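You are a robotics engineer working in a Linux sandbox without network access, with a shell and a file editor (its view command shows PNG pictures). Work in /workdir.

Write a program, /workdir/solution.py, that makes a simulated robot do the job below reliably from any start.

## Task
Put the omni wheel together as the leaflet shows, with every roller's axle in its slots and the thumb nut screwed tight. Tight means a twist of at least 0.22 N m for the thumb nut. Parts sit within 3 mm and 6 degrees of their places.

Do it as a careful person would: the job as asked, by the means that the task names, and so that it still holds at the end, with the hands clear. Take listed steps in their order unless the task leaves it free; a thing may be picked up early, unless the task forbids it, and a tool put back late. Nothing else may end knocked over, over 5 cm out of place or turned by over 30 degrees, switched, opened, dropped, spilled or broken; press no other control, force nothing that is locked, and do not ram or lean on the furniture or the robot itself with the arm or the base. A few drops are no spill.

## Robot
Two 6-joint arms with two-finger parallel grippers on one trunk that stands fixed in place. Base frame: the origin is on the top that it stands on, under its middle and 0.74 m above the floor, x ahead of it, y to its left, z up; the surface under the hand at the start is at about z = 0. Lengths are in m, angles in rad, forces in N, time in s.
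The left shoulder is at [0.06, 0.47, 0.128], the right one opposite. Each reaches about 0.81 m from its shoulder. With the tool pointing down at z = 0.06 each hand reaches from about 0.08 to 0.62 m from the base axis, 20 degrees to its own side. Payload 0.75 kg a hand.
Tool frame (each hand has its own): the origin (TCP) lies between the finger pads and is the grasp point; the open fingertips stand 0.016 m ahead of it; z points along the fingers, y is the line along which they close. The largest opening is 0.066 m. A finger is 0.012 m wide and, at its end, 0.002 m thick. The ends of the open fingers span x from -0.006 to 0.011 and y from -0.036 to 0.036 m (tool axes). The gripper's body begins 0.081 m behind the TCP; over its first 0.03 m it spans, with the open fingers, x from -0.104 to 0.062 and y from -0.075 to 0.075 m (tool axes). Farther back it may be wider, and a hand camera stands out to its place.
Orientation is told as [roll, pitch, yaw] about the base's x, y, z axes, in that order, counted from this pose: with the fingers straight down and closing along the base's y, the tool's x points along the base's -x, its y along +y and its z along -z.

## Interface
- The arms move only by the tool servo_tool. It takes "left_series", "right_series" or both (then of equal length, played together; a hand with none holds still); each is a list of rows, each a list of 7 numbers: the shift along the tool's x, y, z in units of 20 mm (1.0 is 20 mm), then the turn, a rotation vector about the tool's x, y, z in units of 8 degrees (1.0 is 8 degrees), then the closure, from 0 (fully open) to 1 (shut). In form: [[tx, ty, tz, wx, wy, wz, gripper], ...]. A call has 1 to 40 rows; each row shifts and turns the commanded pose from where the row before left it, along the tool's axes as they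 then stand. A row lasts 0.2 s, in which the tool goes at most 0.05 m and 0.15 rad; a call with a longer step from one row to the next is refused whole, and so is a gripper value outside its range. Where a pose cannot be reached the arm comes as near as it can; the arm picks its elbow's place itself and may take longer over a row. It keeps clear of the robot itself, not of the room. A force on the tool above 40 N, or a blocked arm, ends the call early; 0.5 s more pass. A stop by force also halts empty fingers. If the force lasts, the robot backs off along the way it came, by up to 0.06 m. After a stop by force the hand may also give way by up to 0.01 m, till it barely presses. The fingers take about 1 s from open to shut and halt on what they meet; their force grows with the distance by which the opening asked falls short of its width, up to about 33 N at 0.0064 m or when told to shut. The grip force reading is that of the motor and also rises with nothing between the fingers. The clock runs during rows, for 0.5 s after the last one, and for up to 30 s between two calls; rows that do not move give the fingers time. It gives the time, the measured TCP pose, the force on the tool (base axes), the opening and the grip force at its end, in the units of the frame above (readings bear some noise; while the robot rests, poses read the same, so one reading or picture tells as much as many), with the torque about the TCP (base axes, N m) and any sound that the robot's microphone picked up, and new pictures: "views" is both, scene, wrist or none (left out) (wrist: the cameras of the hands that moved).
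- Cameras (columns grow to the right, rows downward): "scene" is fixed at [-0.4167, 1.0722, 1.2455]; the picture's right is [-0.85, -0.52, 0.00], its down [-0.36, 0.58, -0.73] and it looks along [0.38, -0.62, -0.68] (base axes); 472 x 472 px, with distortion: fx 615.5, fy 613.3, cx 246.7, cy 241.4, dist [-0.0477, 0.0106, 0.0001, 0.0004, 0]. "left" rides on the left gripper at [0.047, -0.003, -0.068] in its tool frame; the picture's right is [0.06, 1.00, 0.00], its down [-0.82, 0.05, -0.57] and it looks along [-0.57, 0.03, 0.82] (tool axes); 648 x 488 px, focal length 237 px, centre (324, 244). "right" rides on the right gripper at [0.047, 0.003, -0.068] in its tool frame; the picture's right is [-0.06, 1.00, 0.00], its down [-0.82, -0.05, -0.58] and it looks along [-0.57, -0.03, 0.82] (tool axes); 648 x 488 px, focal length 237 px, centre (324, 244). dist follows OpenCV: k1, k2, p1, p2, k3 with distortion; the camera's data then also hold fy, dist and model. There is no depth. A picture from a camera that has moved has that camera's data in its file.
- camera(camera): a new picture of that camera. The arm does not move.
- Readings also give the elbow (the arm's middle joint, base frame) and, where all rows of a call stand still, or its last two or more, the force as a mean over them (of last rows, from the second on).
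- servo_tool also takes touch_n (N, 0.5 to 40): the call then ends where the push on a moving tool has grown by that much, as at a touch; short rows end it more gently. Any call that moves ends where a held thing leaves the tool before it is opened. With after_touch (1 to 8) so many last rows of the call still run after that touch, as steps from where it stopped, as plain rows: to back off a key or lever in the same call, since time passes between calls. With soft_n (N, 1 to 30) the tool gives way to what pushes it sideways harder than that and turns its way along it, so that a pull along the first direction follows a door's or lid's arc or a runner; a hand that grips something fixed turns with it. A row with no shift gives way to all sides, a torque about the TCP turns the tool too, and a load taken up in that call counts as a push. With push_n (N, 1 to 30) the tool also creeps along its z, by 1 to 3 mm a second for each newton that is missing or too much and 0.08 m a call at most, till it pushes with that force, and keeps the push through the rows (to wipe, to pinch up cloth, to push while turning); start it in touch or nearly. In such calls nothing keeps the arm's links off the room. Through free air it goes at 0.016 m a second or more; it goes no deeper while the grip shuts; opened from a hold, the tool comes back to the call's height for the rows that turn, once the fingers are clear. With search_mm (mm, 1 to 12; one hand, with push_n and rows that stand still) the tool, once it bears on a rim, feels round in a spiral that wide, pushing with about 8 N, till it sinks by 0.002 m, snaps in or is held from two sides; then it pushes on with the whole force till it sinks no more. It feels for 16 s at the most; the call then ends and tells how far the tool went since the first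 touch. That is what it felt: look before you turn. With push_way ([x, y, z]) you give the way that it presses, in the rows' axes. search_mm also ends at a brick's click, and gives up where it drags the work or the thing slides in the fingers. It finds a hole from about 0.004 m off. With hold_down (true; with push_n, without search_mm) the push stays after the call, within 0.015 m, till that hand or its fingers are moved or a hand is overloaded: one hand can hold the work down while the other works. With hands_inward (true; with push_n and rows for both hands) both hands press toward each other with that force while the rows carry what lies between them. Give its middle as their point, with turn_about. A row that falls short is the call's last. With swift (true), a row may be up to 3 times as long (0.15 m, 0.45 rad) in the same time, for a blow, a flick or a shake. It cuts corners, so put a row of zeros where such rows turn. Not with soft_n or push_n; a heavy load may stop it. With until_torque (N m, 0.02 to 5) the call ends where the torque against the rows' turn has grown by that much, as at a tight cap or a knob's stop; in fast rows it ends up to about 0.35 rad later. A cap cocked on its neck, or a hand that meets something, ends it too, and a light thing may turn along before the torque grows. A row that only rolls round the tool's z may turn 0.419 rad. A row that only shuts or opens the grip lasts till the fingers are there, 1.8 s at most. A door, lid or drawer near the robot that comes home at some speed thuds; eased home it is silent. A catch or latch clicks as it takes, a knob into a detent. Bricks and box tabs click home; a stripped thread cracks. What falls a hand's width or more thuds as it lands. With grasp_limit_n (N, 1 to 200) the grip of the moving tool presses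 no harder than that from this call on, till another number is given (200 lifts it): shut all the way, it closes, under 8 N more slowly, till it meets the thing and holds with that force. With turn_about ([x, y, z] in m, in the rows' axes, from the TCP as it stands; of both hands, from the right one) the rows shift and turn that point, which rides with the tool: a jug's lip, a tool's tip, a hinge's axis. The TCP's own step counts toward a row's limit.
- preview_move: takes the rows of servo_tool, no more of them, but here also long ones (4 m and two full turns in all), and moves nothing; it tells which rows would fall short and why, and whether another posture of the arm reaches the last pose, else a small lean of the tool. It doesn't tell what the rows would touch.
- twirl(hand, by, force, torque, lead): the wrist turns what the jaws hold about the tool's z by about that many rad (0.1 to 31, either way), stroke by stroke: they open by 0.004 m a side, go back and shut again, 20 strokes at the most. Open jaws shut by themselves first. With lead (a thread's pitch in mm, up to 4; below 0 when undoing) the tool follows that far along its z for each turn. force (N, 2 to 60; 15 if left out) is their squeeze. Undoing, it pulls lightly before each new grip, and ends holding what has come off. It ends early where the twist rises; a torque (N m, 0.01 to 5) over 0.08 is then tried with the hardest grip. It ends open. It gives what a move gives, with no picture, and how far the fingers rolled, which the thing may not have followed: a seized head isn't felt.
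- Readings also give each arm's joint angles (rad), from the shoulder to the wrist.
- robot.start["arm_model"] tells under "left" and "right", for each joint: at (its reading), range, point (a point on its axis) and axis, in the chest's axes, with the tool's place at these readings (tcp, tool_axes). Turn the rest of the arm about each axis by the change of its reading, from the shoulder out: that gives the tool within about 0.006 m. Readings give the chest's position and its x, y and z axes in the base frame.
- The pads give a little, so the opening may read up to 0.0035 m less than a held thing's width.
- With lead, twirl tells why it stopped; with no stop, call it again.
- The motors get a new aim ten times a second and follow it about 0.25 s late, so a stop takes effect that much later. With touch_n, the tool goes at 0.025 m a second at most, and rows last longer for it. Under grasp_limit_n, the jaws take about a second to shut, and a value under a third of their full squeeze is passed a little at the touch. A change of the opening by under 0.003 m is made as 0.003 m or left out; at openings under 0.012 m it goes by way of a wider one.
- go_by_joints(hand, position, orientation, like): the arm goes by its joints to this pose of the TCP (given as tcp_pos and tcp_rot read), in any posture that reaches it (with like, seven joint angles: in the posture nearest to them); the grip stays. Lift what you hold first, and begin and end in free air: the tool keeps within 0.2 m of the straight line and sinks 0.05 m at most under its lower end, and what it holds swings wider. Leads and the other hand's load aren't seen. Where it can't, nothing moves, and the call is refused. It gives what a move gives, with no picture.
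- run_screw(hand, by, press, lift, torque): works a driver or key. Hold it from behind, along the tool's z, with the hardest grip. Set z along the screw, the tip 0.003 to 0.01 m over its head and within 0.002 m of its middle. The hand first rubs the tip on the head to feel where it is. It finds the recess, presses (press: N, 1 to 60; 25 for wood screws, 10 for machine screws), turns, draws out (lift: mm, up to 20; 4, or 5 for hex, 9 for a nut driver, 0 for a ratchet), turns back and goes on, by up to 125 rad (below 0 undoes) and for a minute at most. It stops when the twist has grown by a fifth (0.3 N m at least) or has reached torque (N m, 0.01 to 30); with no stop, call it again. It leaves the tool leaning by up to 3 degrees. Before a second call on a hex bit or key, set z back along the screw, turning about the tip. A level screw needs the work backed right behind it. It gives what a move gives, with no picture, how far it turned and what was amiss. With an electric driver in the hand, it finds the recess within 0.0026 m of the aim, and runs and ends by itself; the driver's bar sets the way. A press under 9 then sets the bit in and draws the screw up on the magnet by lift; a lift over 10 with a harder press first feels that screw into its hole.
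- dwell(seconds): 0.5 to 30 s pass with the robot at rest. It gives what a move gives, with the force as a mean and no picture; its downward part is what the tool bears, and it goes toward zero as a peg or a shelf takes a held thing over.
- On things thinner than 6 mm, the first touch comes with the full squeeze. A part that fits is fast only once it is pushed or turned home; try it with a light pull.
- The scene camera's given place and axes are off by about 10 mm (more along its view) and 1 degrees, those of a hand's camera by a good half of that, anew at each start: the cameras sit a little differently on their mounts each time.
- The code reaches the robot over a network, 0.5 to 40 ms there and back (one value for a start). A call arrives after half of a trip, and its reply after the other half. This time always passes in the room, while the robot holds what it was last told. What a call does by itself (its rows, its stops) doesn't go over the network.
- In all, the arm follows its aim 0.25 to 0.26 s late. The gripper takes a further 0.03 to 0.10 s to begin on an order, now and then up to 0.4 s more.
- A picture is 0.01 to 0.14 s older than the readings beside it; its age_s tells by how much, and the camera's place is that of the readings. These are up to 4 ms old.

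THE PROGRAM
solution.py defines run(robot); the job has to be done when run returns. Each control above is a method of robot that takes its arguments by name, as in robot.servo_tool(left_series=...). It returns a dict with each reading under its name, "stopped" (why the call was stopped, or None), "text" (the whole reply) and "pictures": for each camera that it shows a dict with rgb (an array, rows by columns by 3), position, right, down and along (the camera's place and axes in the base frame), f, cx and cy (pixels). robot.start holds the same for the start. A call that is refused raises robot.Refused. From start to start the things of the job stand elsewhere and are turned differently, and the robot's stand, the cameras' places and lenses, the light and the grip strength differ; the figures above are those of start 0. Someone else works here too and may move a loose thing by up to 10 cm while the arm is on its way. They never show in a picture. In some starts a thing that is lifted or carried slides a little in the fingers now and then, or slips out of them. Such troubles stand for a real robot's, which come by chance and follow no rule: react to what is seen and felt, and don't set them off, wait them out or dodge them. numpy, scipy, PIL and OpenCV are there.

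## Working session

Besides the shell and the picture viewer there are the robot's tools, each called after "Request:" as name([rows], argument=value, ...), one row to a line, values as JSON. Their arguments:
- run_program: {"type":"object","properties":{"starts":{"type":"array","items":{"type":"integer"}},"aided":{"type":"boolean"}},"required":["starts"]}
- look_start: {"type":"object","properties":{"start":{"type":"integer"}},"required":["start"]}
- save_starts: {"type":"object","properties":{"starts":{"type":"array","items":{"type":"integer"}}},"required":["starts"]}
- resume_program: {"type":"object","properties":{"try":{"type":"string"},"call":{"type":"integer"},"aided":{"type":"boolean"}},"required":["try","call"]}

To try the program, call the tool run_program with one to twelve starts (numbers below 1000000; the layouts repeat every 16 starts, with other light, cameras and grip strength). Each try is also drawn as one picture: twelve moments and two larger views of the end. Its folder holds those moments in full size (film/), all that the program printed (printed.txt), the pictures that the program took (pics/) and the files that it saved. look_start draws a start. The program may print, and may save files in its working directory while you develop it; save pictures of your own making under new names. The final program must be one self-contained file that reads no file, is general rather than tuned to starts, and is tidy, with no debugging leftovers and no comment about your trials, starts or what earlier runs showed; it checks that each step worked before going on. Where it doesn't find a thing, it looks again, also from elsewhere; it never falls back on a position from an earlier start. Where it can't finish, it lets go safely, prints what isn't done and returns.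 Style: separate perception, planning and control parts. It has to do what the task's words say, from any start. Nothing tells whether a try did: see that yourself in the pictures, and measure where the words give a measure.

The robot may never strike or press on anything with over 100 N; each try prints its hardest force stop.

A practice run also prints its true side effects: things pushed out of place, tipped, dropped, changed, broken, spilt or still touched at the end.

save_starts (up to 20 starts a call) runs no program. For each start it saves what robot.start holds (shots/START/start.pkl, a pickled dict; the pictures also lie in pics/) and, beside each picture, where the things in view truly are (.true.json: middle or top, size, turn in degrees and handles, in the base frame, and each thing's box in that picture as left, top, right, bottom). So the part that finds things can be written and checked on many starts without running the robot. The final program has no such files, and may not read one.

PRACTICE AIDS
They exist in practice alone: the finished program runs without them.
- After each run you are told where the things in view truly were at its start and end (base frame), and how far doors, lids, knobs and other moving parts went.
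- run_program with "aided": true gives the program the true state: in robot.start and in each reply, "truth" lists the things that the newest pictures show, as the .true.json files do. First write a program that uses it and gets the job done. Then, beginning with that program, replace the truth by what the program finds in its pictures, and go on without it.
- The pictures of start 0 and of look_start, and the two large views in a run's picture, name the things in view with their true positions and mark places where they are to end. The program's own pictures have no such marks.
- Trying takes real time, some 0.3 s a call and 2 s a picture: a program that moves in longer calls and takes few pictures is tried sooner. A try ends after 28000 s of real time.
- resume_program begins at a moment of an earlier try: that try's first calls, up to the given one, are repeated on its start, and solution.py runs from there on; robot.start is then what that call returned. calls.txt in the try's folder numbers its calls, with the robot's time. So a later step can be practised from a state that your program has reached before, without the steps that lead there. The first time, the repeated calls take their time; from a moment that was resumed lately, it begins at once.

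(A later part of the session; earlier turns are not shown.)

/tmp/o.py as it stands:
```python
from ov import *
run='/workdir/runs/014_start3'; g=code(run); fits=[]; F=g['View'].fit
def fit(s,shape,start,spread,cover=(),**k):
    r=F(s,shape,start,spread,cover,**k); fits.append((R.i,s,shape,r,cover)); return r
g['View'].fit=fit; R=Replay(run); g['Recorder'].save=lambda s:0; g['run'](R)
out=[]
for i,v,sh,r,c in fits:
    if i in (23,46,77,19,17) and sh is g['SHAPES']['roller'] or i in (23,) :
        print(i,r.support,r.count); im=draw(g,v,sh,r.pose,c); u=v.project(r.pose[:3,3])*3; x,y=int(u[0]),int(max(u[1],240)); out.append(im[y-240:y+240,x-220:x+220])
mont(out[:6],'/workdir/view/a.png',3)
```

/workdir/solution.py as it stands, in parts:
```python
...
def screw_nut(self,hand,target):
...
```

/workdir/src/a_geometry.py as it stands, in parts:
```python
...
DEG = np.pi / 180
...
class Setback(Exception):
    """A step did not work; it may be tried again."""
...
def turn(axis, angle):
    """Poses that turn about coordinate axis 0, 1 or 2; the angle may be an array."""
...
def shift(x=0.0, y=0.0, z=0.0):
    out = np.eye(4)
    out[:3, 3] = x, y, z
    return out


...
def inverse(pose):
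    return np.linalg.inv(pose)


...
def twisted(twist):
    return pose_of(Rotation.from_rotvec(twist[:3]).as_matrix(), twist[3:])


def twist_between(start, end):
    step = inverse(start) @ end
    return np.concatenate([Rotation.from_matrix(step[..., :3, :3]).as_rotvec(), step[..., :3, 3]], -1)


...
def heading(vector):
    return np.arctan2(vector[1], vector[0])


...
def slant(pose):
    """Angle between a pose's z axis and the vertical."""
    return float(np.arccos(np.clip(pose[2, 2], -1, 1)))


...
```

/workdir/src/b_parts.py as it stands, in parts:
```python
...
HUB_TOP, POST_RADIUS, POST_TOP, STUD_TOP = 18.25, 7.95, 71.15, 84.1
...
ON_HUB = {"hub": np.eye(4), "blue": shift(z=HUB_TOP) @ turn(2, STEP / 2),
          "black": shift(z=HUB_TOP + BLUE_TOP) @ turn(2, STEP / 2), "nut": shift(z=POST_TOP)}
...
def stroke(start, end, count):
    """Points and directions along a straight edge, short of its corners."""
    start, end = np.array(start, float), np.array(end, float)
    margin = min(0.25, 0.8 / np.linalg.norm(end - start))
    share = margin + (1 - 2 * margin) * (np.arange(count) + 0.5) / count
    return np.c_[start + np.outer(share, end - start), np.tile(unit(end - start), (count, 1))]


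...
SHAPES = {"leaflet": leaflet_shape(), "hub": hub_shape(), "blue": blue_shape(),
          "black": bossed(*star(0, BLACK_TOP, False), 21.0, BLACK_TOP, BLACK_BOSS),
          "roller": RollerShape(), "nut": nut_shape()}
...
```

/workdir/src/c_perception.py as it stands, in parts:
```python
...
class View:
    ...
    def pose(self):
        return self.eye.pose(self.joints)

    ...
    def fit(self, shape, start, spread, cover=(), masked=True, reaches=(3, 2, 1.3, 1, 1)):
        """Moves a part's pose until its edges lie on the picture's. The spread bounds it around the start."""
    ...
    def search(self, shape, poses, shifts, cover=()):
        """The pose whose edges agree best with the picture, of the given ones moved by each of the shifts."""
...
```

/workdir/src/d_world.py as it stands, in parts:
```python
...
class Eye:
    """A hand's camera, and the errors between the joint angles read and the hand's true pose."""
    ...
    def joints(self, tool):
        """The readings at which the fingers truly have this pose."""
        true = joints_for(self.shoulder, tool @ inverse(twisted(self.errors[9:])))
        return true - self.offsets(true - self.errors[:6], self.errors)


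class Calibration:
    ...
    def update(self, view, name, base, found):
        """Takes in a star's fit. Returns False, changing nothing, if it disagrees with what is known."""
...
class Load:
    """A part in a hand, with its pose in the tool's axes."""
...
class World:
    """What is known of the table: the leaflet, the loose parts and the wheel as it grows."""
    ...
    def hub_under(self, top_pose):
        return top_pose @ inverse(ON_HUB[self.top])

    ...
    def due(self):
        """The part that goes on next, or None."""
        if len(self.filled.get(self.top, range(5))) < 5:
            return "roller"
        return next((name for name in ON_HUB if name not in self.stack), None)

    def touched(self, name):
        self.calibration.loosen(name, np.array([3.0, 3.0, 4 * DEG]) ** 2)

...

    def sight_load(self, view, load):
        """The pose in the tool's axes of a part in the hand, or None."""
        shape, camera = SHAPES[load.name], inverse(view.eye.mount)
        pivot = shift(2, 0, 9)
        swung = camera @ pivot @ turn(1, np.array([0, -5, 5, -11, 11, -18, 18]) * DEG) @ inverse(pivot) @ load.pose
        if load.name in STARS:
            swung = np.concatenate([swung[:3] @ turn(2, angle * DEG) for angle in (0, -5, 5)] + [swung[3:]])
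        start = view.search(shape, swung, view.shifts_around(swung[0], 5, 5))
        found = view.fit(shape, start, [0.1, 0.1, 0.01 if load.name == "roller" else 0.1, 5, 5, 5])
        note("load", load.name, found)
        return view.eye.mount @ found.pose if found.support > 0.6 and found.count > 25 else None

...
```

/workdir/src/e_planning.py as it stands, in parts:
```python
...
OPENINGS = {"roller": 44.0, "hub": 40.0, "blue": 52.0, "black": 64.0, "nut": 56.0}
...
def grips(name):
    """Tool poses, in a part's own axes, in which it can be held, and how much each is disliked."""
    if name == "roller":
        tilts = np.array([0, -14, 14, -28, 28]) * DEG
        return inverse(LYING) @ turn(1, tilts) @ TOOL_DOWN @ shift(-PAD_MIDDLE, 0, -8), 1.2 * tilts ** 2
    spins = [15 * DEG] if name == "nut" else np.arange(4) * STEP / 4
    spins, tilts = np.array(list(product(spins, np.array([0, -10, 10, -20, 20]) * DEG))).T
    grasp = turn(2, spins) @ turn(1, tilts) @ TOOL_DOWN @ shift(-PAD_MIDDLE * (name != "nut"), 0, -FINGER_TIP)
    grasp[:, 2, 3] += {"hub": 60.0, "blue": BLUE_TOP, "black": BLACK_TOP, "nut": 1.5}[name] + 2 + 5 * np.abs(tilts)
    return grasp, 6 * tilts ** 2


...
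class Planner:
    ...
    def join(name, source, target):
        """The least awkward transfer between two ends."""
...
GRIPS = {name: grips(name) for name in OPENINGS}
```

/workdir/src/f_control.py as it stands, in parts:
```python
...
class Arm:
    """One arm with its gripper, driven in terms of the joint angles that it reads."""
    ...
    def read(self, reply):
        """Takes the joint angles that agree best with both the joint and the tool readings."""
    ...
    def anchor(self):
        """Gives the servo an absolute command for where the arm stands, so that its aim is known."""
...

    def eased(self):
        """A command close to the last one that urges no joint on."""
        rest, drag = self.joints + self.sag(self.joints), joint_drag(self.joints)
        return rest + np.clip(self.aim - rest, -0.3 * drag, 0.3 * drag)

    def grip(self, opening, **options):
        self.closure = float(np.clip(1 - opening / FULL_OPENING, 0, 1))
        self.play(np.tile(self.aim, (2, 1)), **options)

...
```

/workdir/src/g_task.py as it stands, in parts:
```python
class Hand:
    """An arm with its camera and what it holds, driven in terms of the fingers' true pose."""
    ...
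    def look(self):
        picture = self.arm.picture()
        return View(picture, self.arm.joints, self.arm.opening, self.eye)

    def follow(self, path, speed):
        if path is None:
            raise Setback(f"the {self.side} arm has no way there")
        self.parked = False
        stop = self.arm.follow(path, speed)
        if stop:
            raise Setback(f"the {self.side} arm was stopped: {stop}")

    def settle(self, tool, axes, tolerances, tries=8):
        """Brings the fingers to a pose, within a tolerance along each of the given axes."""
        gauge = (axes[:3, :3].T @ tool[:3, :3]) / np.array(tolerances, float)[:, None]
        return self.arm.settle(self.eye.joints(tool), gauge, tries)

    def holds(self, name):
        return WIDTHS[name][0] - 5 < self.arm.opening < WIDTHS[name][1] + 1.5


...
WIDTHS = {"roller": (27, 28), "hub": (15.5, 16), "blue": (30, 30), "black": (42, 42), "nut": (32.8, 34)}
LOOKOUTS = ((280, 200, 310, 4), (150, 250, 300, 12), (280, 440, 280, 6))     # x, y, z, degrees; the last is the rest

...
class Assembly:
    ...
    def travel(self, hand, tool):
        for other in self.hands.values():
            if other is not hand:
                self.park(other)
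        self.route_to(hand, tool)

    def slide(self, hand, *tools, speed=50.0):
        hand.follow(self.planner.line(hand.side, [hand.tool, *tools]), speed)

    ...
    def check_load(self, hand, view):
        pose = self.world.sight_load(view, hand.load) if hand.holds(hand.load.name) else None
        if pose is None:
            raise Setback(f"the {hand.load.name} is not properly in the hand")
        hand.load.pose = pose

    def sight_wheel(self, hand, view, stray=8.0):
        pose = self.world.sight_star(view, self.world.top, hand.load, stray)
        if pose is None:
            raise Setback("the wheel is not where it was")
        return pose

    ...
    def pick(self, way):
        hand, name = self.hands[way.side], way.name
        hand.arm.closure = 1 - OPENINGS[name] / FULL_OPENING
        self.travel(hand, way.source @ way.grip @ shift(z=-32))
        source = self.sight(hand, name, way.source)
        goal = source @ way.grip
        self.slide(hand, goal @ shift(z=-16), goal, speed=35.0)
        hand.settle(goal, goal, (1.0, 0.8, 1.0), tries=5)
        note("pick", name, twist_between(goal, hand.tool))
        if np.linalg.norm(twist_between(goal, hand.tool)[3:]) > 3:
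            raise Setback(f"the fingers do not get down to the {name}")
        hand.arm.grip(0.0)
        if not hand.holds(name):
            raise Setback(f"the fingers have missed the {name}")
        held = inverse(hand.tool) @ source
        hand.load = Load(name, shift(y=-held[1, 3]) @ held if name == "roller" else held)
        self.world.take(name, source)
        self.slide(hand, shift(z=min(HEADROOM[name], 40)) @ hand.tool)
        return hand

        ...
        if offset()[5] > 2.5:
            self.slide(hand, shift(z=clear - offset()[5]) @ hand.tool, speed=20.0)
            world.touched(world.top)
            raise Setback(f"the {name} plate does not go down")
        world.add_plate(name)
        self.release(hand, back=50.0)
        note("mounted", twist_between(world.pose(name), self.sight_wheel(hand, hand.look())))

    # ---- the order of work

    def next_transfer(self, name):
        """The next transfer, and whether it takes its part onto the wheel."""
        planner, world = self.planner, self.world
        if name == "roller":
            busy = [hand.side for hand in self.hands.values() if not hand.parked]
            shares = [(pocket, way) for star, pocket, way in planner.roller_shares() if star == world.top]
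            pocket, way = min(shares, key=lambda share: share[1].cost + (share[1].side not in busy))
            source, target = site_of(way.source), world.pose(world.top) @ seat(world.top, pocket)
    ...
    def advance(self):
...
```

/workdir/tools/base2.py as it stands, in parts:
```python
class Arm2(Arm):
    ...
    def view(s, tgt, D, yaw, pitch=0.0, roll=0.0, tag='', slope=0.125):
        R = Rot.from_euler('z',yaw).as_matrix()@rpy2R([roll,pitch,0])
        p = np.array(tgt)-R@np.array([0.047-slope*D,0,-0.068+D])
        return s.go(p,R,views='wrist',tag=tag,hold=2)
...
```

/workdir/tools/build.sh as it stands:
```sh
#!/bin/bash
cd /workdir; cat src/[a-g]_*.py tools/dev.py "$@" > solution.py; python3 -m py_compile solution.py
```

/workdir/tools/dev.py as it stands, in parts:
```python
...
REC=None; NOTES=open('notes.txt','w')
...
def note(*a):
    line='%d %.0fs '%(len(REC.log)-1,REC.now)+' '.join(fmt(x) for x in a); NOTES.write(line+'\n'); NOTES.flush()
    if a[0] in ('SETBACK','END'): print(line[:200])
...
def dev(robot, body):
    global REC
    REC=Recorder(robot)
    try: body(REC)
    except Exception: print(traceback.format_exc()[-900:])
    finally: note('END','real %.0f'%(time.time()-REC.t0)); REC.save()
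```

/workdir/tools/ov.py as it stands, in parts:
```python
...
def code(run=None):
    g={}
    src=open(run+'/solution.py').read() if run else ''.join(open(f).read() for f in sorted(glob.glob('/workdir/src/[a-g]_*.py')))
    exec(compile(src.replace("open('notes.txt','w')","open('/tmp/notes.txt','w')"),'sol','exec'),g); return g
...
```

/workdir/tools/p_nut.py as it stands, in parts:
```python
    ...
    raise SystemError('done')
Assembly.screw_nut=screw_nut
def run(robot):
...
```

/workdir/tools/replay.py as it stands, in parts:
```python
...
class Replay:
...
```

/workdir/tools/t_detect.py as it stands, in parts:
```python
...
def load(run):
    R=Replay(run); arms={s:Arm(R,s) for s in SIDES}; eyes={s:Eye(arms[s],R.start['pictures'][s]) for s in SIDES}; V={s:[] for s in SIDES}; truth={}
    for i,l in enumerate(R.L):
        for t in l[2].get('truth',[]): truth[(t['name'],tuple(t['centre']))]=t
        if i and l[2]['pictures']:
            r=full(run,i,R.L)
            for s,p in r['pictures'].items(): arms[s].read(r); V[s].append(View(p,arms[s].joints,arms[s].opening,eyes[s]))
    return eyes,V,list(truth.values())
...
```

```bash
cd /workdir/tools; cat harvest.py; echo ------; cat o.py; echo ------; cat ov.py replay.py; echo -----; cat t_survey.py; ls ../runs; ls ../runs/015_start15 | head; ls ../runs/015_start15/pics | wc -l
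```

```text
from ov import *
import os
def harvest(run):
    f=run+'/sights.pkl'
    if os.path.exists(f): return pickle.load(open(f,'rb'))
    g=code(run); S=[]; W=g['World']; R=Replay(run); names={id(v):k for k,v in g['SHAPES'].items()}
    vi=g['View'].__init__
    def init(s,*a): vi(s,*a); s.call=R.i
    g['View'].__init__=init
    def wrap(kind):
        F=getattr(W,kind)
        def call(s,view,*a,**k):
            side='left' if view.eye.shoulder[1]>0 else 'right'
            d=dict(kind=kind,run=run,call=view.call,now=R.i,side=side,file=picfile(run,view.call,R.L,side),meta=R.L[view.call][2]['pictures'][side],joints=view.joints,opening=view.opening,mount=view.eye.mount.copy(),errors=view.eye.errors.copy(),tint=view.eye.table_tint,shoulder=view.eye.shoulder,kw=k,stack=list(s.stack),filled={a:set(b) for a,b in s.filled.items()},places=s.calibration.places.copy(),leaflet=s.leaflet)
            d['args']=[[(names[id(x)],p) for x,p in y] if isinstance(y,list) else ((y.name,y.pose.copy()) if hasattr(y,'pose') else y) for y in a]
            d['result']=r=F(s,view,*a,**k); S.append(d); return r
        setattr(W,kind,call)
    for k in ('sight_roller','sight_load','sight_star','sight_nut'): wrap(k)
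    g['Recorder'].save=lambda s:0; g['print']=lambda *a,**k:0; g['run'](R); pickle.dump(S,open(f,'wb')); return S
def view_of(n,d):
    eye=n['Eye'].__new__(n['Eye']); eye.shoulder,eye.mount,eye.errors,eye.table_tint=d['shoulder'],d['mount'],d['errors'].copy(),d['tint']
    return n['View'](dict(d['meta'],rgb=np.array(Image.open(d['file']).convert('RGB'))),d['joints'],d['opening'],eye)
def redo(n,d):
    v=view_of(n,d); w=n['World']([v.eye]); w.stack=list(d['stack']); w.filled=d['filled']; w.calibration.places=d['places'].copy(); w.leaflet=d['leaflet']; fits=[]; F=v.fit
    def fit(shape,start,spread,cover=(),**k):
        r=F(shape,start,spread,cover,**k); fits.append((shape,r,cover)); return r
    v.fit=fit
    a=[[(n['SHAPES'][x],p) for x,p in y] if isinstance(y,list) else (n['Load'](*y) if isinstance(y,tuple) else y) for y in d['args']]
    return v,getattr(w,d['kind'])(v,*a,**d['kw']),fits
def tile(n,v,fit,half=200,z=3,text=''):
    import cv2
    im=draw(n,v,fit[0],fit[1].pose,fit[2],z=z); u=v.project(fit[1].pose[:3,3])*z; x,y=int(np.clip(u[0],half,648*z-half)),int(np.clip(u[1],half,488*z-half)); im=im[y-half:y+half,x-half:x+half].copy()
    cv2.putText(im,text+' %.2f/%d'%(fit[1].support,fit[1].count),(4,16),0,.5,(255,255,0)); return im
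if __name__=='__main__':
    for r in sys.argv[1:]: print(r,len(harvest(os.path.abspath(r))))
------
from harvest import *
n=code(); n['note']=lambda *a:0; out=[]
for d in harvest('/workdir/runs/015_start15'):
    if d['call'] in (32,92,95,282,298,302,306,309,286) and d['kind'] in('sight_roller','sight_load'):
        v,r,f=redo(n,d); out.append(tile(n,v,f[-1],210,3 if d['kind']=='sight_load' else 4,str(d['call'])))
mont(out[:9],'/workdir/view/a.png',3)
------
import sys,time; sys.path[:0]=['/workdir/tools']
from replay import *; from mont import mont
def code(run=None):
    g={}
    src=open(run+'/solution.py').read() if run else ''.join(open(f).read() for f in sorted(glob.glob('/workdir/src/[a-g]_*.py')))
    exec(compile(src.replace("open('notes.txt','w')","open('/tmp/notes.txt','w')"),'sol','exec'),g); return g
def draw(g,view,shape,pose,cover=(),crop=None,z=3,im=None):
    import cv2
    if im is None: im=cv2.resize(np.clip(255*(view.rgb/255.)**.7,0,255).astype(np.uint8),None,fx=z,fy=z,interpolation=cv2.INTER_CUBIC)
    seen=view.visible(shape,pose,cover); P,D=(x[seen] for x in shape.contour(np.linalg.inv(pose)[:3,3])); px,n,_=view.normals(pose,P,D)
    if len(px):
        o,s=view.nearest_edges(px,n,1)
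        for p,a,b in zip(px,o,s): cv2.circle(im,tuple(np.round(((p+.5)*z-.5)*8).astype(int)),10,(0,255,0) if abs(a)<.6 and b>5 else ((255,0,0) if b>5 else (0,120,255)),-1,cv2.LINE_AA,3)
    return im
import pickle, numpy as np, glob
from PIL import Image
def picfile(run,i,L,k):
    n=sum(k in l[2]['pictures'] for l in L[:i]); return sorted(glob.glob(f'{run}/pics/*_{k}.png'),key=lambda f:int(f.split('/')[-1].split('_')[0]))[n]
def full(run, i, L):
    r = dict(L[i][2]); r['pictures'] = {k: dict(v, rgb=np.array(Image.open(picfile(run,i,L,k)).convert('RGB'))) for k, v in r['pictures'].items()}; return r
class Replay:
    class Refused(Exception): pass
    def __init__(s, run):
        s.run=run; s.L = pickle.load(open(run+'/log.pkl','rb')); s.i = 0; s.start = full(run,0,s.L)
    def __getattr__(s, name):
        def call(**kw):
            s.i += 1; assert s.L[s.i][0]==name, (s.i,name,s.L[s.i][0]); return full(s.run,s.i,s.L)
        return call
-----
from t_detect import *
import t_detect
def note(*a): pass
t_detect.note=note
TN={'hub':'wheel hub','blue':'blue hub plate','black':'black hub plate','nut':'thumb nut'}
for run in sorted(glob.glob('/workdir/runs/009*')+glob.glob('/workdir/runs/010*')):
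    eyes,V,truth=load(run); t=time.time()
    for s in SIDES:
        eyes[s].mount=find_mount(V[s]); eyes[s].table_tint=find_table_tint(V[s])
    A=V['left']+V['right']; w=World(list(eyes.values())); miss=w.survey(A); print(run[-8:],miss,'%.1f s'%(time.time()-t),end=' ')
    for n in TN:
        T=[t for t in truth if t['name']==TN[n]][0]
        if n in w.placed or (n=='nut' and w.nut is not None): p=w.pose(n); print(n,(p[:2,3]-1000*np.array(T['centre'][:2])).round(0),round(wrap(heading(p[:,0])-T['yaw']*DEG,STEP/2)/DEG,1),end=' ')
    R=[t for t in truth if t['name']=='roller']; e=[]
    for r in w.rollers:
        T=min(R,key=lambda t:np.linalg.norm(1000*np.array(t['centre'][:2])-r[:2,3])); e.append((np.linalg.norm(1000*np.array(T['centre'][:2])-r[:2,3]),wrap(heading(r[:,0])-T['yaw']*DEG-np.pi/2,np.pi)/DEG))
    print('\n   rollers',np.round(e,0).T.tolist(),'leaflet',w.leaflet[:2,3].round(0),round(heading(w.leaflet[:,0])/DEG,1),[(round(t['centre'][0]*1000-96.5),t['centre'][1]*1000,t['yaw']+90) for t in truth if 'leaf' in t['name']])
002_start1
003_start1
004_start2
005_start2
006_start0
006_start2
006_start5
007_start0
007_start3
007_start5
007_start7
009_start6
010_start1
010_start10
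010_start13
010_start14
010_start4
010_start9
011_start14
012_start14
013_start3
014_start3
015_start0
015_start12
015_start15
015_start3
calls.txt
film
film.png
log.pkl
notes.txt
pics
printed.txt
sights.pkl
solution.py
212
```

```bash
cd /workdir; cat runs/015_start3/notes.txt | cut -c1-420 | tail -40
```

```text
41 94s star blue 0.83/411
41 94s mounted [-0.1 -0.1 -0. ]deg [-0.2 -1.1 -0. ]
41 94s next black right 0.72 True
45 108s star black 0.90/309
46 112s pick black [-0.  -0.   0.1]deg [-0.2 -0.3  0.3]
50 121s load black 0.93/243
50 121s star blue 0.95/307
52 126s load black 0.91/237
53 128s plate0 40.30 [-0.3  0.1  0. ]deg [ 0.  -0.7 38.6]
53 128s plate 40.30 [-0.3  0.1  0. ]deg [ 0.  -0.7 38.6]
54 132s plate0 14.05 [-0.6 -0.   0. ]deg [-0.6 -0.5  6.7]
57 135s plate 14.05 [0.2 0.3 0.1]deg [-0.5  0.4 15.3]
58 137s plate0 13.50 [-0.2 -0.   0.1]deg [ 0.5 -0.2 12.8]
58 137s plate 13.50 [-0.2 -0.   0.1]deg [ 0.5 -0.2 12.8]
59 140s plate0 -0.50 [0.  0.2 0.1]deg [-0.3  0.3 -0.1]
59 140s plate -0.50 [0.  0.2 0.1]deg [-0.3  0.3 -0.1]
60 141s load black 0.86/222
60 141s plate end [-0.1 -0.1  0.2]deg [-0.2  0.2  0.1]
64 148s star black 0.94/261
64 148s mounted [-0.1  0.1  0.2]deg [0.2 0.7 0. ]
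64 148s next nut right 0.54 True
66 154s nut  0.82/83
67 157s pick nut [0.1 0.  0. ]deg [ 0.  -0.4  0.4]
71 174s roll -2.50
72 175s load nut 0.86/64
72 175s star black 0.90/180
72 175s nut in hand [ 0.1  0.1 19.1] 0.91
75 180s over [ 0.3  0.4 14.8]
76 183s down [-0.3  0.   7.7] F [ 4.8 10.5 -1.2] T [-0.07, 0.07, 0.04] roll -2.51 w 0.03 None right joints allow a turn about the tool's z of: [5.411, -0.524]
77 183s [('wheel', 0.044, 69.0, 0), ('thumb', 0.088, -136.0, 0)]
78 186s turn [-0.7  0.5  7.4] [('wheel', 0.042, 68.0, 0), ('thumb', 0.086, 137.0, 0)] F [ 8.4 16.2  9.5] T [-0.3, -0.12, 0.07] roll -0.98 w 0.03 None right joints allow a turn about the tool's z of: [4.014, -2.094]
79 189s turn [-1.1  0.9  6.8] [('wheel', 0.042, 68.0, 0), ('thumb', 0.086, 49.0, 0)] F [ 8.5 16.8 11.8] T [-0.54, 0.19, 0.08] roll 0.56 w 0.03 None right joints allow a turn about the tool's z of: [2.443, -3.491]
80 192s turn [-0.9  2.   6.4] [('wheel', 0.042, 68.0, 0), ('thumb', 0.086, -39.0, 0)] F [-3.8 -7.8 -0.3] T [0.16, -0.39, 0.08] roll 2.09 w 0.03 None right joints allow a turn about the tool's z of: [0.873, -5.061]
81 218s twirl [-0.6  1.8  6.7] F [3.2 5.4 2.6] T [-0.37, 0.05, 0.08] roll 3.06 w 0.03 the arm has no room for the strokes fingers rolled: 0.576 strokes: 4 stopped: the arm has no room for the strokes
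82 220s [('wheel', 0.042, 67.0, 0), ('thumb', 0.086, -70.0, 0)]
83 269s twirl [-1.2  2.2 -2.4] F [-3.1 -5.4  0.6] T [0.21, -0.24, 0.01] roll 3.06 w 0.03 the arm has no room for the strokes fingers rolled: 0.052 strokes: 3 stopped: the arm has no room for the strokes
84 271s [('wheel', 0.042, 68.0, 0), ('thumb', 0.086, -69.0, 0)]
85 285s twirl [-0.5  0.8 -3.5] F [-0.9 -4.9 -2.9] T [0.11, -0.19, -0.1] roll 3.06 w 0.03 the grip shut on nothing fingers rolled: 0.0 strokes: 0 stopped: the grip shut on nothing
86 286s [('wheel', 0.042, 68.0, 0), ('thumb', 0.086, -67.0, 0)]
86 286s END real 461
```

```bash
cd /workdir; python3 - <<'E'
import re
p='src/d_world.py'; s=open(p).read()
s=s.replace('''    def sight_load(self, view, load):''','''    def sight_started_nut(self, view, hub):
        """The pose of the nut on the stud, in the axes of its final place, or None."""
        place = inverse(view.pose) @ hub @ ON_HUB["nut"]
        turned = place @ turn(2, np.arange(0, 30, 6) * DEG)
        start = view.search(SHAPES["nut"], turned, np.outer(np.arange(-1, 12, 0.5), place[:3, 2]))
        found = view.fit(SHAPES["nut"], start, [0.01, 0.01, 0.2, 0.3, 0.3, 3])
        note("started nut", "", found)
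        return inverse(place) @ found.pose if found.support > 0.6 and found.count > 30 else None

    def sight_load(self, view, load):''')
open(p,'w').write(s)
p='src/f_control.py'; s=open(p).read()
s=s.replace('''    def eased(self):''','''    def screw(self, angle, pace, push, torque):
        """Rolls the shut fingers while pushing. Returns why the robot stopped, or None."""
        count = int(np.ceil(abs(angle) / pace))
        rows = [[0] * 6 + [1.0]] * 4 + [[0] * 5 + [angle / count / (8 * DEG), 1.0]] * count + [[0] * 6 + [1.0]] * 2
        self.read(self.robot.servo_tool(**{self.side + "_series": rows}, push_n=push, until_torque=torque))
        return self.reply["stopped"]

    def eased(self):''')
open(p,'w').write(s)
E
cat >> tools/dev.py <<'E'
def snapshot(job):
    w=job.world
    return dict(world={k:v for k,v in vars(w).items() if k not in('calibration','due')},cal={k:v for k,v in vars(w.calibration).items() if k!='eyes'},
        hands={s:dict(eye=vars(h.eye),load=h.load and (h.load.name,h.load.pose),parked=h.parked,arm={k:v for k,v in vars(h.arm).items() if k not in('robot','reply')}) for s,h in job.hands.items()})
def snap(job): pickle.dump(snapshot(job),open('state_%d.pkl'%(len(REC.log)-1),'wb'))
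def restore(robot,path):
    d=pickle.load(open(path,'rb')); job=Assembly.__new__(Assembly); job.robot=robot; job.hands={}
    for s,h in d['hands'].items():
        H=job.hands[s]=Hand.__new__(Hand); H.side=s; H.eye=Eye.__new__(Eye); vars(H.eye).update(h['eye']); H.load=h['load'] and Load(*h['load']); H.parked=h['parked']
        H.arm=Arm.__new__(Arm); vars(H.arm).update(h['arm']); H.arm.robot=robot; H.arm.read(robot.start)
    job.eyes={s:h.eye for s,h in job.hands.items()}; job.world=World(list(job.eyes.values())); vars(job.world).update(d['world']); vars(job.world.calibration).update(d['cal'])
    return job
def brief(r,side):
    L=r['text'].split('\n'); keep=[l for l in L if not l.startswith(('left_','right_','chest','time_s')) and 'joints allow' not in l]
    return 'F',np.array(r[side+'_ft_force']),'T',r[side+'_ft_torque'],'roll',r[side+'_joint angles'][6],'w',r[side+'_gripper_width'],r['stopped'],' '.join(keep)[:300]
def tr(r): return [(t['name'][:5],t['centre'],t['yaw'],t['tilt']) for t in r.get('truth',[]) if t['name'] in('thumb nut','wheel hub')]
E
cat > tools/mkstate.py <<'E'
from ov import *
import os
run=os.path.abspath(sys.argv[1]); g=code(run); R=Replay(run); src=open('/workdir/tools/dev.py').read(); exec(src[src.index('def snapshot'):src.index('def snap(')],g)
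A=g['Assembly']
for m in ('advance','deliver'):
    def wrap(F):
        def f(s,*a): pickle.dump(g['snapshot'](s),open(run+'/state_%d.pkl'%R.i,'wb')); print(R.i,F.__name__,s.world.due()); return F(s,*a)
        return f
    setattr(A,m,wrap(getattr(A,m)))
g['Recorder'].save=lambda s:0; g['run'](R)
E
cd tools; python3 mkstate.py ../runs/015_start3; python3 mkstate.py ../runs/015_start15 | tail -8; tail -5 ../runs/015_start15/calls.txt; cat ../runs/015_start15/printed.txt | tail
```

```text
16 advance blue
21 deliver blue
41 advance black
48 deliver black
64 advance nut
69 deliver nut
Traceback (most recent call last):
  File "sol", line 1756, in dev
  File "sol", line 1788, in body
  File "sol", line 1713, in work
  File "/workdir/tools/mkstate.py", line 7, in f
    def f(s,*a): pickle.dump(g['snapshot'](s),open(run+'/state_%d.pkl'%R.i,'wb')); print(R.i,F.__name__,s.world.due()); return F(s,*a)
                                                                                                                               ~^^^^^^
  File "sol", line 1688, in advance
  File "/workdir/tools/mkstate.py", line 7, in f
    def f(s,*a): pickle.dump(g['snapshot'](s),open(run+'/state_%d.pkl'%R.i,'wb')); print(R.i,F.__name__,s.world.due()); return F(s,*a)
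                                                                                                                               ~^^^^^^
  File "sol", line 1671, in deliver
  File "sol", line 1781, in screw_nut
SystemError: done

86 286s END real 18
  File "/workdir/tools/mkstate.py", line 7, in f
    def f(s,*a): pickle.dump(g['snapshot'](s),open(run+'/state_%d.pkl'%R.i,'wb')); print(R.i,F.__name__,s.world.due()); return F(s,*a)
                                                                                                                               ~^^^^^^
  File "sol", line 1671, in deliver
  File "sol", line 1781, in screw_nut
SystemError: done

406 794s END real 42
402 787.9 s servo_tool
403 790.0 s twirl
404 790.7 s servo_tool
405 792.8 s twirl
406 793.5 s servo_tool
    return self.deliver(hand, way.target) if onto_wheel else self.put_down(hand, way.target)
           ~~~~~~~~~~~~^^^^^^^^^^^^^^^^^^
  File "solution.py", line 1671, in deliver
    self.screw_nut(hand, target)
    ~~~~~~~~~~~~~~^^^^^^^^^^^^^^
  File "solution.py", line 1781, in screw_nut
    raise SystemError('done')
SystemError: done

406 794s END real 1249
```

```bash
cd /workdir; ls runs/015_start15/state_* | tail -30 | tr '\n' ' '; python3 - <<'E'
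import pickle,numpy as np,glob
np.set_printoptions(precision=2,suppress=True,linewidth=200)
for f in ['runs/015_start3/state_64.pkl']+sorted(glob.glob('runs/015_start15/state_37*.pkl'))[:1]:
    d=pickle.load(open(f,'rb')); sd=np.sqrt(np.diag(d['cal']['covariance']))
    for k,(s,h) in enumerate(d['hands'].items()):
        sc=np.r_[[57.3]*12,1,1,1]; print(s,h['eye']['errors']*sc); print('   sd',sd[15*k:15*k+15]*sc)
E
```

```text
runs/015_start15/state_110.pkl runs/015_start15/state_119.pkl runs/015_start15/state_139.pkl runs/015_start15/state_144.pkl runs/015_start15/state_16.pkl runs/015_start15/state_166.pkl runs/015_start15/state_176.pkl runs/015_start15/state_203.pkl runs/015_start15/state_211.pkl runs/015_start15/state_232.pkl runs/015_start15/state_241.pkl runs/015_start15/state_25.pkl runs/015_start15/state_266.pkl runs/015_start15/state_272.pkl runs/015_start15/state_286.pkl runs/015_start15/state_291.pkl runs/015_start15/state_306.pkl runs/015_start15/state_324.pkl runs/015_start15/state_334.pkl runs/015_start15/state_349.pkl runs/015_start15/state_354.pkl runs/015_start15/state_372.pkl runs/015_start15/state_380.pkl runs/015_start15/state_44.pkl runs/015_start15/state_49.pkl runs/015_start15/state_67.pkl runs/015_start15/state_73.pkl runs/015_start15/state_92.pkl left [ 0.13  0.46 -0.56 -0.05  0.08  5.61 -0.03  0.02 -0.2   0.12 -0.03  0.06  0.59  0.03  0.4 ]
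   sd [0.09 0.15 0.28 0.03 0.15 0.25 0.01 0.07 0.33 0.03 0.05 0.25 0.29 0.24 0.75]
right [ 0.54  0.25 -0.28 -1.49 -0.27  0.9   0.01 -0.   -0.09 -0.27 -0.1   0.01  1.18  0.38  0.75]
   sd [0.1  0.18 0.3  0.05 0.15 0.26 0.01 0.08 0.32 0.07 0.07 0.25 1.06 0.48 0.56]
left [-0.1   0.03 -0.08 -0.42 -0.2  -0.19  0.01 -0.01  0.33  0.11  0.   -0.01  0.83 -0.04  0.14]
   sd [0.03 0.1  0.16 0.02 0.04 0.25 0.01 0.05 0.15 0.02 0.03 0.25 0.1  0.09 0.23]
right [ 0.35  0.28 -0.4  -1.57  0.65 -2.1  -0.03  0.1   0.22 -0.19  0.06 -0.    0.95  0.14 -0.51]
   sd [0.03 0.11 0.19 0.02 0.05 0.25 0.01 0.06 0.16 0.03 0.03 0.25 0.11 0.1  0.29]
```

```bash
cd /workdir; python3 - <<'E'
p='src/g_task.py'; s=open(p).read()
s=s.replace('''    def holds(self, name):''','''    def coaxial(self, tool):
        """The finger pose near the given one in which the wrist rolls about the given one's z axis."""
        return tool @ twisted(self.eye.errors[9:] * [1, 1, 0, 1, 0, 0])

    def holds(self, name):''')
s=s.replace('''        goal = source @ way.grip
''','''        goal = hand.coaxial(source @ way.grip) if name == "nut" else source @ way.grip
''')
s=s.replace('''    # ---- the order of work
''','''    # ---- the nut

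    def start_nut(self, hand, target):
        """Sets the nut on the stud and gives it its first stroke."""
        world = self.world
        manner = inverse(world.wheel) @ target
        manner = manner @ turn(2, hand.eye.joints(target @ inverse(hand.load.pose))[5] + STROKE / 2)

        def tool(up):
            return shift(z=up) @ wheel @ manner @ inverse(hand.load.pose)

        wheel, over = world.wheel, STUD_TOP - POST_TOP + 2
        self.travel(hand, tool(over + 6))
        view = hand.look()
        self.check_load(hand, view)
        wheel = world.hub_under(self.sight_wheel(hand, view))
        note("nut in hand", hand.load.pose[:3, 3], slant(hand.held) / DEG)
        self.slide(hand, tool(over), speed=10.0)
        hand.settle(tool(over), wheel, (0.5, 0.5, 1))
        note("over", (inverse(wheel @ manner) @ hand.held)[:3, 3])
        self.slide(hand, tool(THREAD_START + 1), speed=8.0)
        note("down", (inverse(wheel @ manner) @ hand.held)[:3, 3])
        world.touched(world.top)
        hand.arm.screw(STROKE, 0.2, LIGHT_PUSH, TIGHT)
        note("stroke", (inverse(wheel @ manner) @ hand.held)[:3, 3], *brief(hand.arm.reply, hand.side))
        self.leave_nut(hand)
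        hand.load = None
        world.stack.append("nut")

    def leave_nut(self, hand):
        hand.arm.grip(OPENINGS["nut"], rest=True)

    def sight_started_nut(self, hand):
        """The nut's final place, and its pose in that place's axes."""
        view = hand.look()
        wheel = self.world.hub_under(self.sight_wheel(hand, view))
        nut = self.world.sight_started_nut(view, wheel)
        if nut is None:
            raise Setback("the nut is not on the stud")
        return wheel @ ON_HUB["nut"], nut

    def stroke_nut(self, hand):
        world = self.world
        place, nut = self.sight_started_nut(hand)
        gap = nut[2, 3]
        note("gap", gap, heading(nut[:, 0]) / DEG, heading(place[:, 0]) / DEG, tr(hand.arm.reply))
        tools = place @ shift(z=gap) @ turn(2, heading(nut[:, 0]) + np.arange(12) * 30 * DEG) @ GRIPS["nut"][0][0]
        tool = hand.coaxial(tools[np.abs(hand.eye.joints(tools)[:, 5] + STROKE / 2).argmin()])
        hand.follow(np.linspace(hand.arm.joints, hand.eye.joints(tool), 12), 30.0, swing=0.4)
        hand.settle(tool, tool, (0.5, 0.8, 0.8))
        note("at nut", twist_between(tool, hand.tool))
        hand.arm.grip(0.0)
        world.touched(world.top)
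        before = hand.tool
        if gap > 1.6:
            stop = hand.arm.screw(STROKE, 0.3, LIGHT_PUSH, TIGHT)
        else:
            stop = hand.arm.screw(STROKE / 2, 0.07, FIRM_PUSH, TIGHT)
        note("stroke", hand.tool[:3, 3] - before[:3, 3], *brief(hand.arm.reply, hand.side))
        self.leave_nut(hand)
        return stop

    # ---- the order of work
''')
s=s.replace("self.screw_nut(hand, target)","self.start_nut(hand, target)")
s=s.replace('''    def follow(self, path, speed):
        if path is None:
            raise Setback(f"the {self.side} arm has no way there")
        self.parked = False
        stop = self.arm.follow(path, speed)''','''    def follow(self, path, speed, swing=0.11):
        if path is None:
            raise Setback(f"the {self.side} arm has no way there")
        self.parked = False
        stop = self.arm.follow(path, speed, swing)''')
s=s.replace('''LOOKOUTS = (''','''STROKE = 270 * DEG
THREAD_START = 7.5                 # how far above its place the nut takes the thread
LIGHT_PUSH, FIRM_PUSH = 5.0, 16.0  # N
TIGHT = 0.3                        # N m
LOOKOUTS = (''')
s=s.replace('''        hand.arm.grip(OPENINGS["nut"], rest=True)''','''        hand.arm.anchor()
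        hand.arm.grip(OPENINGS["nut"])''')
s=s.replace("30.0, swing=0.4)","30.0)").replace("def follow(self, path, speed, swing=0.11):","def follow(self, path, speed):").replace("self.arm.follow(path, speed, swing)","self.arm.follow(path, speed)")
open(p,'w').write(s)
p='src/e_planning.py'; s=open(p).read()
s=s.replace('"nut": 1.5}[name]','"nut": 2.5}[name]')
open(p,'w').write(s)
E
cat > tools/p_nut.py <<'E'
MOST_SETBACKS=0
def run(robot):
    def body(robot):
        job=restore(robot,'/workdir/runs/015_start3/state_64.pkl'); job.advance(); hand=[h for h in job.hands.values() if not h.parked][0]; n=0
        for k in range(14):
            snap(job); n+=bool(job.stroke_nut(hand))
            if n>1: break
        note('final',job.sight_started_nut(hand)[1][2,3],tr(hand.arm.reply))
    dev(robot,body)
E
tools/build.sh tools/p_nut.py
```

```text
(no output)
```

Request:
resume_program(try="015_start3", call=64, aided=true)

```text
start 3: the program ran to its end; ended at 405 s after 120 calls; force stops 0; side effects: none; picture: runs/016_start3/film.png
truly, at the start (base frame, m): wheel hub middle [0.271, 0.03, 0.042], turned 69.0 degrees; blue hub plate middle [0.337, 0.447, 0.021], turned 51.0 degrees; black hub plate middle [0.141, -0.314, 0.012], turned -110.0 degrees; roller middle [0.149, 0.243, 0.021], turned 0.0 degrees; roller middle [0.207, 0.243, 0.021], turned 0.0 degrees; roller middle [0.265, 0.243, 0.021], turned 0.0 degrees; roller middle [0.324, 0.242, 0.021], turned 180.0 degrees; roller middle [0.382, 0.242, 0.021], turned 180.0 degrees; roller middle [0.123, -0.156, 0.021], turned 10.0 degrees; roller middle [0.18, -0.146, 0.021], turned 10.0 degrees; roller middle [0.237, -0.136, 0.021], turned 10.0 degrees; roller middle [0.295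, -0.125, 0.021], turned -170.0 degrees; roller middle [0.352, -0.115, 0.021], turned -170.0 degrees; thumb nut middle [0.294, -0.347, 0.007], turned -62.0 degrees; roller holder middle [0.238, -0.135, 0.011], turned -80.0 degrees; wheel leaflet middle [0.564, -0.045, 0.133], turned -90.0 degrees
truly, at the end (base frame, m): wheel hub middle [0.28, 0.058, 0.042], turned 28.0 degrees; blue hub plate middle [0.281, 0.059, 0.039], turned -44.0 degrees; black hub plate middle [0.282, 0.059, 0.06], turned -154.0 degrees; roller middle [0.149, 0.243, 0.021], turned 0.0 degrees; roller middle [0.207, 0.243, 0.021], turned 0.0 degrees; roller middle [0.265, 0.243, 0.021], turned 0.0 degrees; roller middle [0.324, 0.242, 0.021], turned 180.0 degrees; roller middle [0.382, 0.242, 0.021], turned 180.0 degrees; roller middle [0.123, -0.156, 0.021], turned 10.0 degrees; roller middle [0.18, -0.146, 0.021], turned 10.0 degrees; roller middle [0.237, -0.136, 0.021], turned 10.0 degrees; roller middle [0.295, -0.125, 0.021], turned -170.0 degrees; roller middle [0.352, -0.115, 0.021], turned -170.0 degrees; thumb nut middle [0.281, 0.059, 0.08], turned 5.0 degrees; roller holder middle [0.265, 0.243, 0.011], turned -90.0 degrees; roller holder middle [0.238, -0.135, 0.011], turned -80.0 degrees
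120 405s END real 436
```

```bash
cd /workdir; cat runs/016_start3/notes.txt | cut -c1-400; cat runs/016_start3/printed.txt
```

```text
0 0s next nut right 0.53 True
2 154s nut  0.81/82
5 159s pick nut [0.3 0.1 0. ]deg [0.2 0.3 0.2]
10 177s load nut 0.86/66
10 177s star black 0.92/168
10 177s nut in hand [-1.4  0.  20.4] 0.82
15 183s over [-0.  -0.2 14.5]
16 186s down [0.5 0.3 8. ]
17 192s stroke [ 0.9 -3.   6.6] F [ 5.8 16.  16.8] T [-0.48, 0.19, 0.09] roll 2.34 w 0.03 None 
20 195s star black 0.88/214
20 195s started nut  0.84/84
20 195s gap 6.91 11.44 -5.91 [('wheel', [0.27, 0.032, 0.042], 66.0, 0), ('thumb', [0.271, 0.033, 0.086], -54.0, 0)]
29 214s at nut [ 0.1  0.3 -0.2]deg [ 0.2 -0.6  0.6]
31 220s stroke [-0.5  3.7 -2.2] F [-0.2  2.7  6.9] T [-0.06, 0.1, 0.11] roll 2.36 w 0.03 None 
34 224s star black 0.87/194
34 224s started nut  0.86/86
34 224s gap 6.03 17.88 -10.91 [('wheel', [0.272, 0.035, 0.042], 61.0, 0), ('thumb', [0.273, 0.036, 0.085], 36.0, 0)]
40 240s at nut [0.  0.2 0. ]deg [-0.2 -0.1  0.1]
42 246s stroke [-0.4  3.4 -2.4] F [ 8.2 16.  13.3] T [-0.59, 0.17, 0.12] roll 2.34 w 0.03 None 
45 249s star black 0.87/212
45 249s started nut  0.85/86
45 249s gap 4.99 18.90 -14.10 [('wheel', [0.272, 0.037, 0.042], 58.0, 0), ('thumb', [0.273, 0.038, 0.084], 126.0, 0)]
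54 268s at nut [0.1 0.2 0.1]deg [0.2 0.1 0.4]
56 274s stroke [-0.6  2.5 -2. ] F [ 1.1 -1.5  9.6] T [-0.13, 0.16, 0.05] roll 2.38 w 0.03 None 
59 278s star black 0.86/219
59 278s started nut  0.81/82
59 278s gap 4.17 20.99 -16.49 [('wheel', [0.274, 0.039, 0.042], 55.0, 0), ('thumb', [0.274, 0.04, 0.083], -146.0, 0)]
67 296s at nut [ 0.5  0.7 -0.1]deg [-0.1 -0.1  0.1]
69 302s stroke [-0.5  1.7 -2.4] F [3.7 6.1 8.7] T [-0.43, 0.1, 0.09] roll 2.38 w 0.03 None 
72 305s star black 0.89/218
72 305s started nut  0.80/81
72 305s gap 3.16 22.94 -18.93 [('wheel', [0.274, 0.041, 0.042], 53.0, 0), ('thumb', [0.275, 0.042, 0.082], -56.0, 0)]
76 319s at nut [0.3 0.2 0. ]deg [ 0.4 -0.6 -0.3]
78 325s stroke [-1.8  3.2 -2.7] F [-0.1 -0.3  2.7] T [-0.03, -0.12, 0.08] roll 2.38 w 0.03 None 
81 328s star black 0.89/218
81 328s started nut  0.84/85
81 328s gap 2.19 -3.34 -22.95 [('wheel', [0.275, 0.044, 0.042], 49.0, 0), ('thumb', [0.276, 0.045, 0.081], 34.0, 0)]
91 348s at nut [ 0.5  0.7 -0.2]deg [-0.1 -1.2 -1.1]
93 355s stroke [-0.8  1.6 -2.2] F [ 5.7 12.1 10.8] T [-0.51, 0.19, 0.12] roll 2.39 w 0.03 None 
96 358s star black 0.89/213
96 358s started nut  0.80/81
96 358s gap 1.23 -2.55 -24.37 [('wheel', [0.275, 0.046, 0.042], 47.0, 0), ('thumb', [0.276, 0.047, 0.08], 123.0, 0)]
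104 376s at nut [ 0.1  0.4 -0.4]deg [ 0.2  0.1 -0.3]
106 383s stroke [ 2.6  4.6 -4.9] F [ 9.1 20.8  9.5] T [-0.92, 0.29, -0.19] roll -1.29 w 0.03 stopped in row 20 (right hand): the torque grew by the amount asked; the commanded pose is now the measured one stopped in row 20 (right hand): the torque grew by the amount asked; the commanded pose is now the measured one
109 386s star black 0.91/197
109 386s started nut  0.83/84
109 386s gap 1.16 11.00 -34.37 [('wheel', [0.277, 0.052, 0.042], 39.0, 0), ('thumb', [0.278, 0.053, 0.08], 66.0, 0)]
115 395s at nut [-0.   0.1 -0. ]deg [-0.2  0.2 -0.7]
117 402s stroke [ 3.2  4.8 -5.5] F [ 7.2 19.5  7.3] T [-0.77, 0.31, -0.16] roll -1.27 w 0.03 stopped in row 22 (right hand): the torque grew by the amount asked; the commanded pose is now the measured one stopped in row 22 (right hand): the torque grew by the amount asked; the commanded pose is now the measured one
120 405s star black 0.90/207
120 405s started nut  0.81/82
120 405s final 1.04 [('wheel', [0.28, 0.058, 0.042], 28.0, 0), ('thumb', [0.281, 0.059, 0.08], 5.0, 0)]
120 405s END real 436
120 405s END real 436
```

View /workdir/runs/016_start3/film.png

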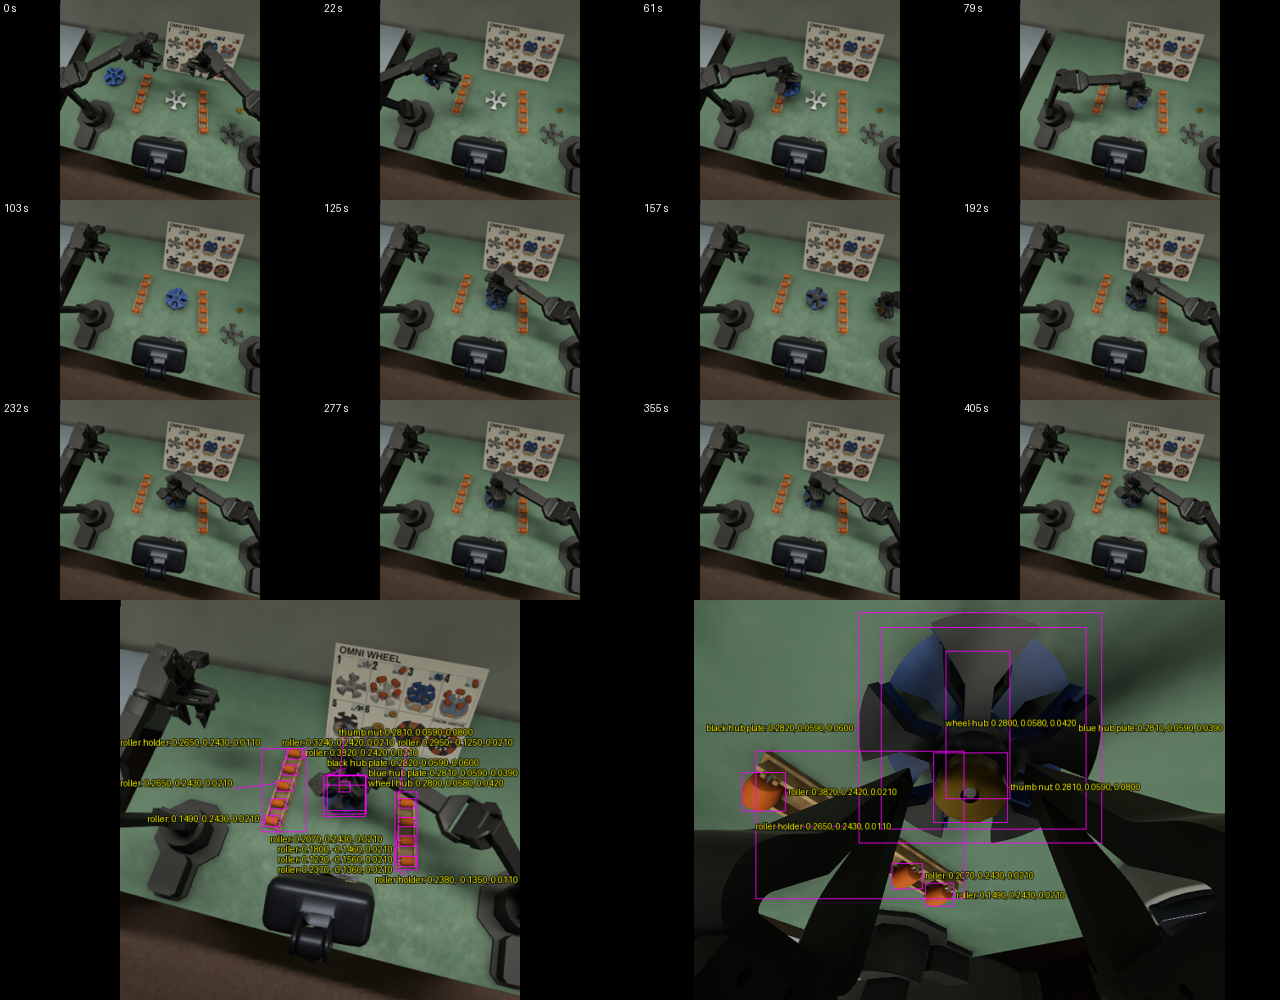

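```bash
cd /workdir; ls runs/016_start3/state*; sed -n 60,72p runs/016_start3/calls.txt; cat > tools/p_nut.py <<'E'
MOST_SETBACKS=0
def run(robot):
    def body(robot):
        job=restore(robot,'/workdir/runs/016_start3/state_95.pkl'); hand=job.hands['right']; arm=hand.arm
        def screw(*a):
            for k in range(22):
                arm.read(robot.servo_tool(right_series=[[0]*5+[.5,1.]]*2+[[0]*6+[1.]],push_n=16,hold_down=True,views='wrist'))
                note(k,hand.tool[:3,3],*brief(arm.reply,'right'),[t[1:3] for t in tr(arm.reply)])
        arm.screw=screw; job.stroke_nut(hand)
        note('final',job.sight_started_nut(hand)[1][2,3],tr(hand.arm.reply))
    dev(robot,body)
E
tools/build.sh tools/p_nut.py; python3 - <<'E'
import pickle,numpy as np
L=pickle.load(open('/workdir/runs/016_start3/log.pkl','rb'))
for i in (93,94,95,96): print(i,L[i][0],L[i][1],L[i][2]['time_s'])
E
grep -n "^15[6-9]\|^160" runs/016_start3/calls.txt
```

```text
runs/016_start3/state_108.pkl
runs/016_start3/state_19.pkl
runs/016_start3/state_33.pkl
runs/016_start3/state_44.pkl
runs/016_start3/state_58.pkl
runs/016_start3/state_71.pkl
runs/016_start3/state_80.pkl
runs/016_start3/state_95.pkl
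60 141.0 s servo_tool
61 141.8 s servo_tool
62 143.4 s servo_tool
63 147.0 s servo_tool
64 147.7 s servo_tool
65 152.8 s servo_tool
66 153.5 s servo_tool
67 156.7 s servo_tool
68 157.7 s servo_tool
69 158.6 s servo_tool
70 159.9 s servo_tool
71 162.6 s servo_tool
72 171.3 s servo_tool
93 servo_tool {'right_series': 22, 'push_n': 5.0, 'until_torque': 0.3} 354.6
94 go_by_joints {'hand': 'right', 'position': [0.27745845841791617, 0.04505571903298947, 0.11135336448150118], 'orientation': [0.035297630666651925, 0.06880802951266585, -1.2269842143378626]} 355.4
95 servo_tool {'right_series': 2} 357.1
96 servo_tool {'right_series': 1, 'views': 'wrist'} 357.8
156:156 349.7 s servo_tool
157:157 354.6 s servo_tool
158:158 355.4 s go_by_joints
159:159 357.1 s servo_tool
160:160 357.8 s servo_tool
```

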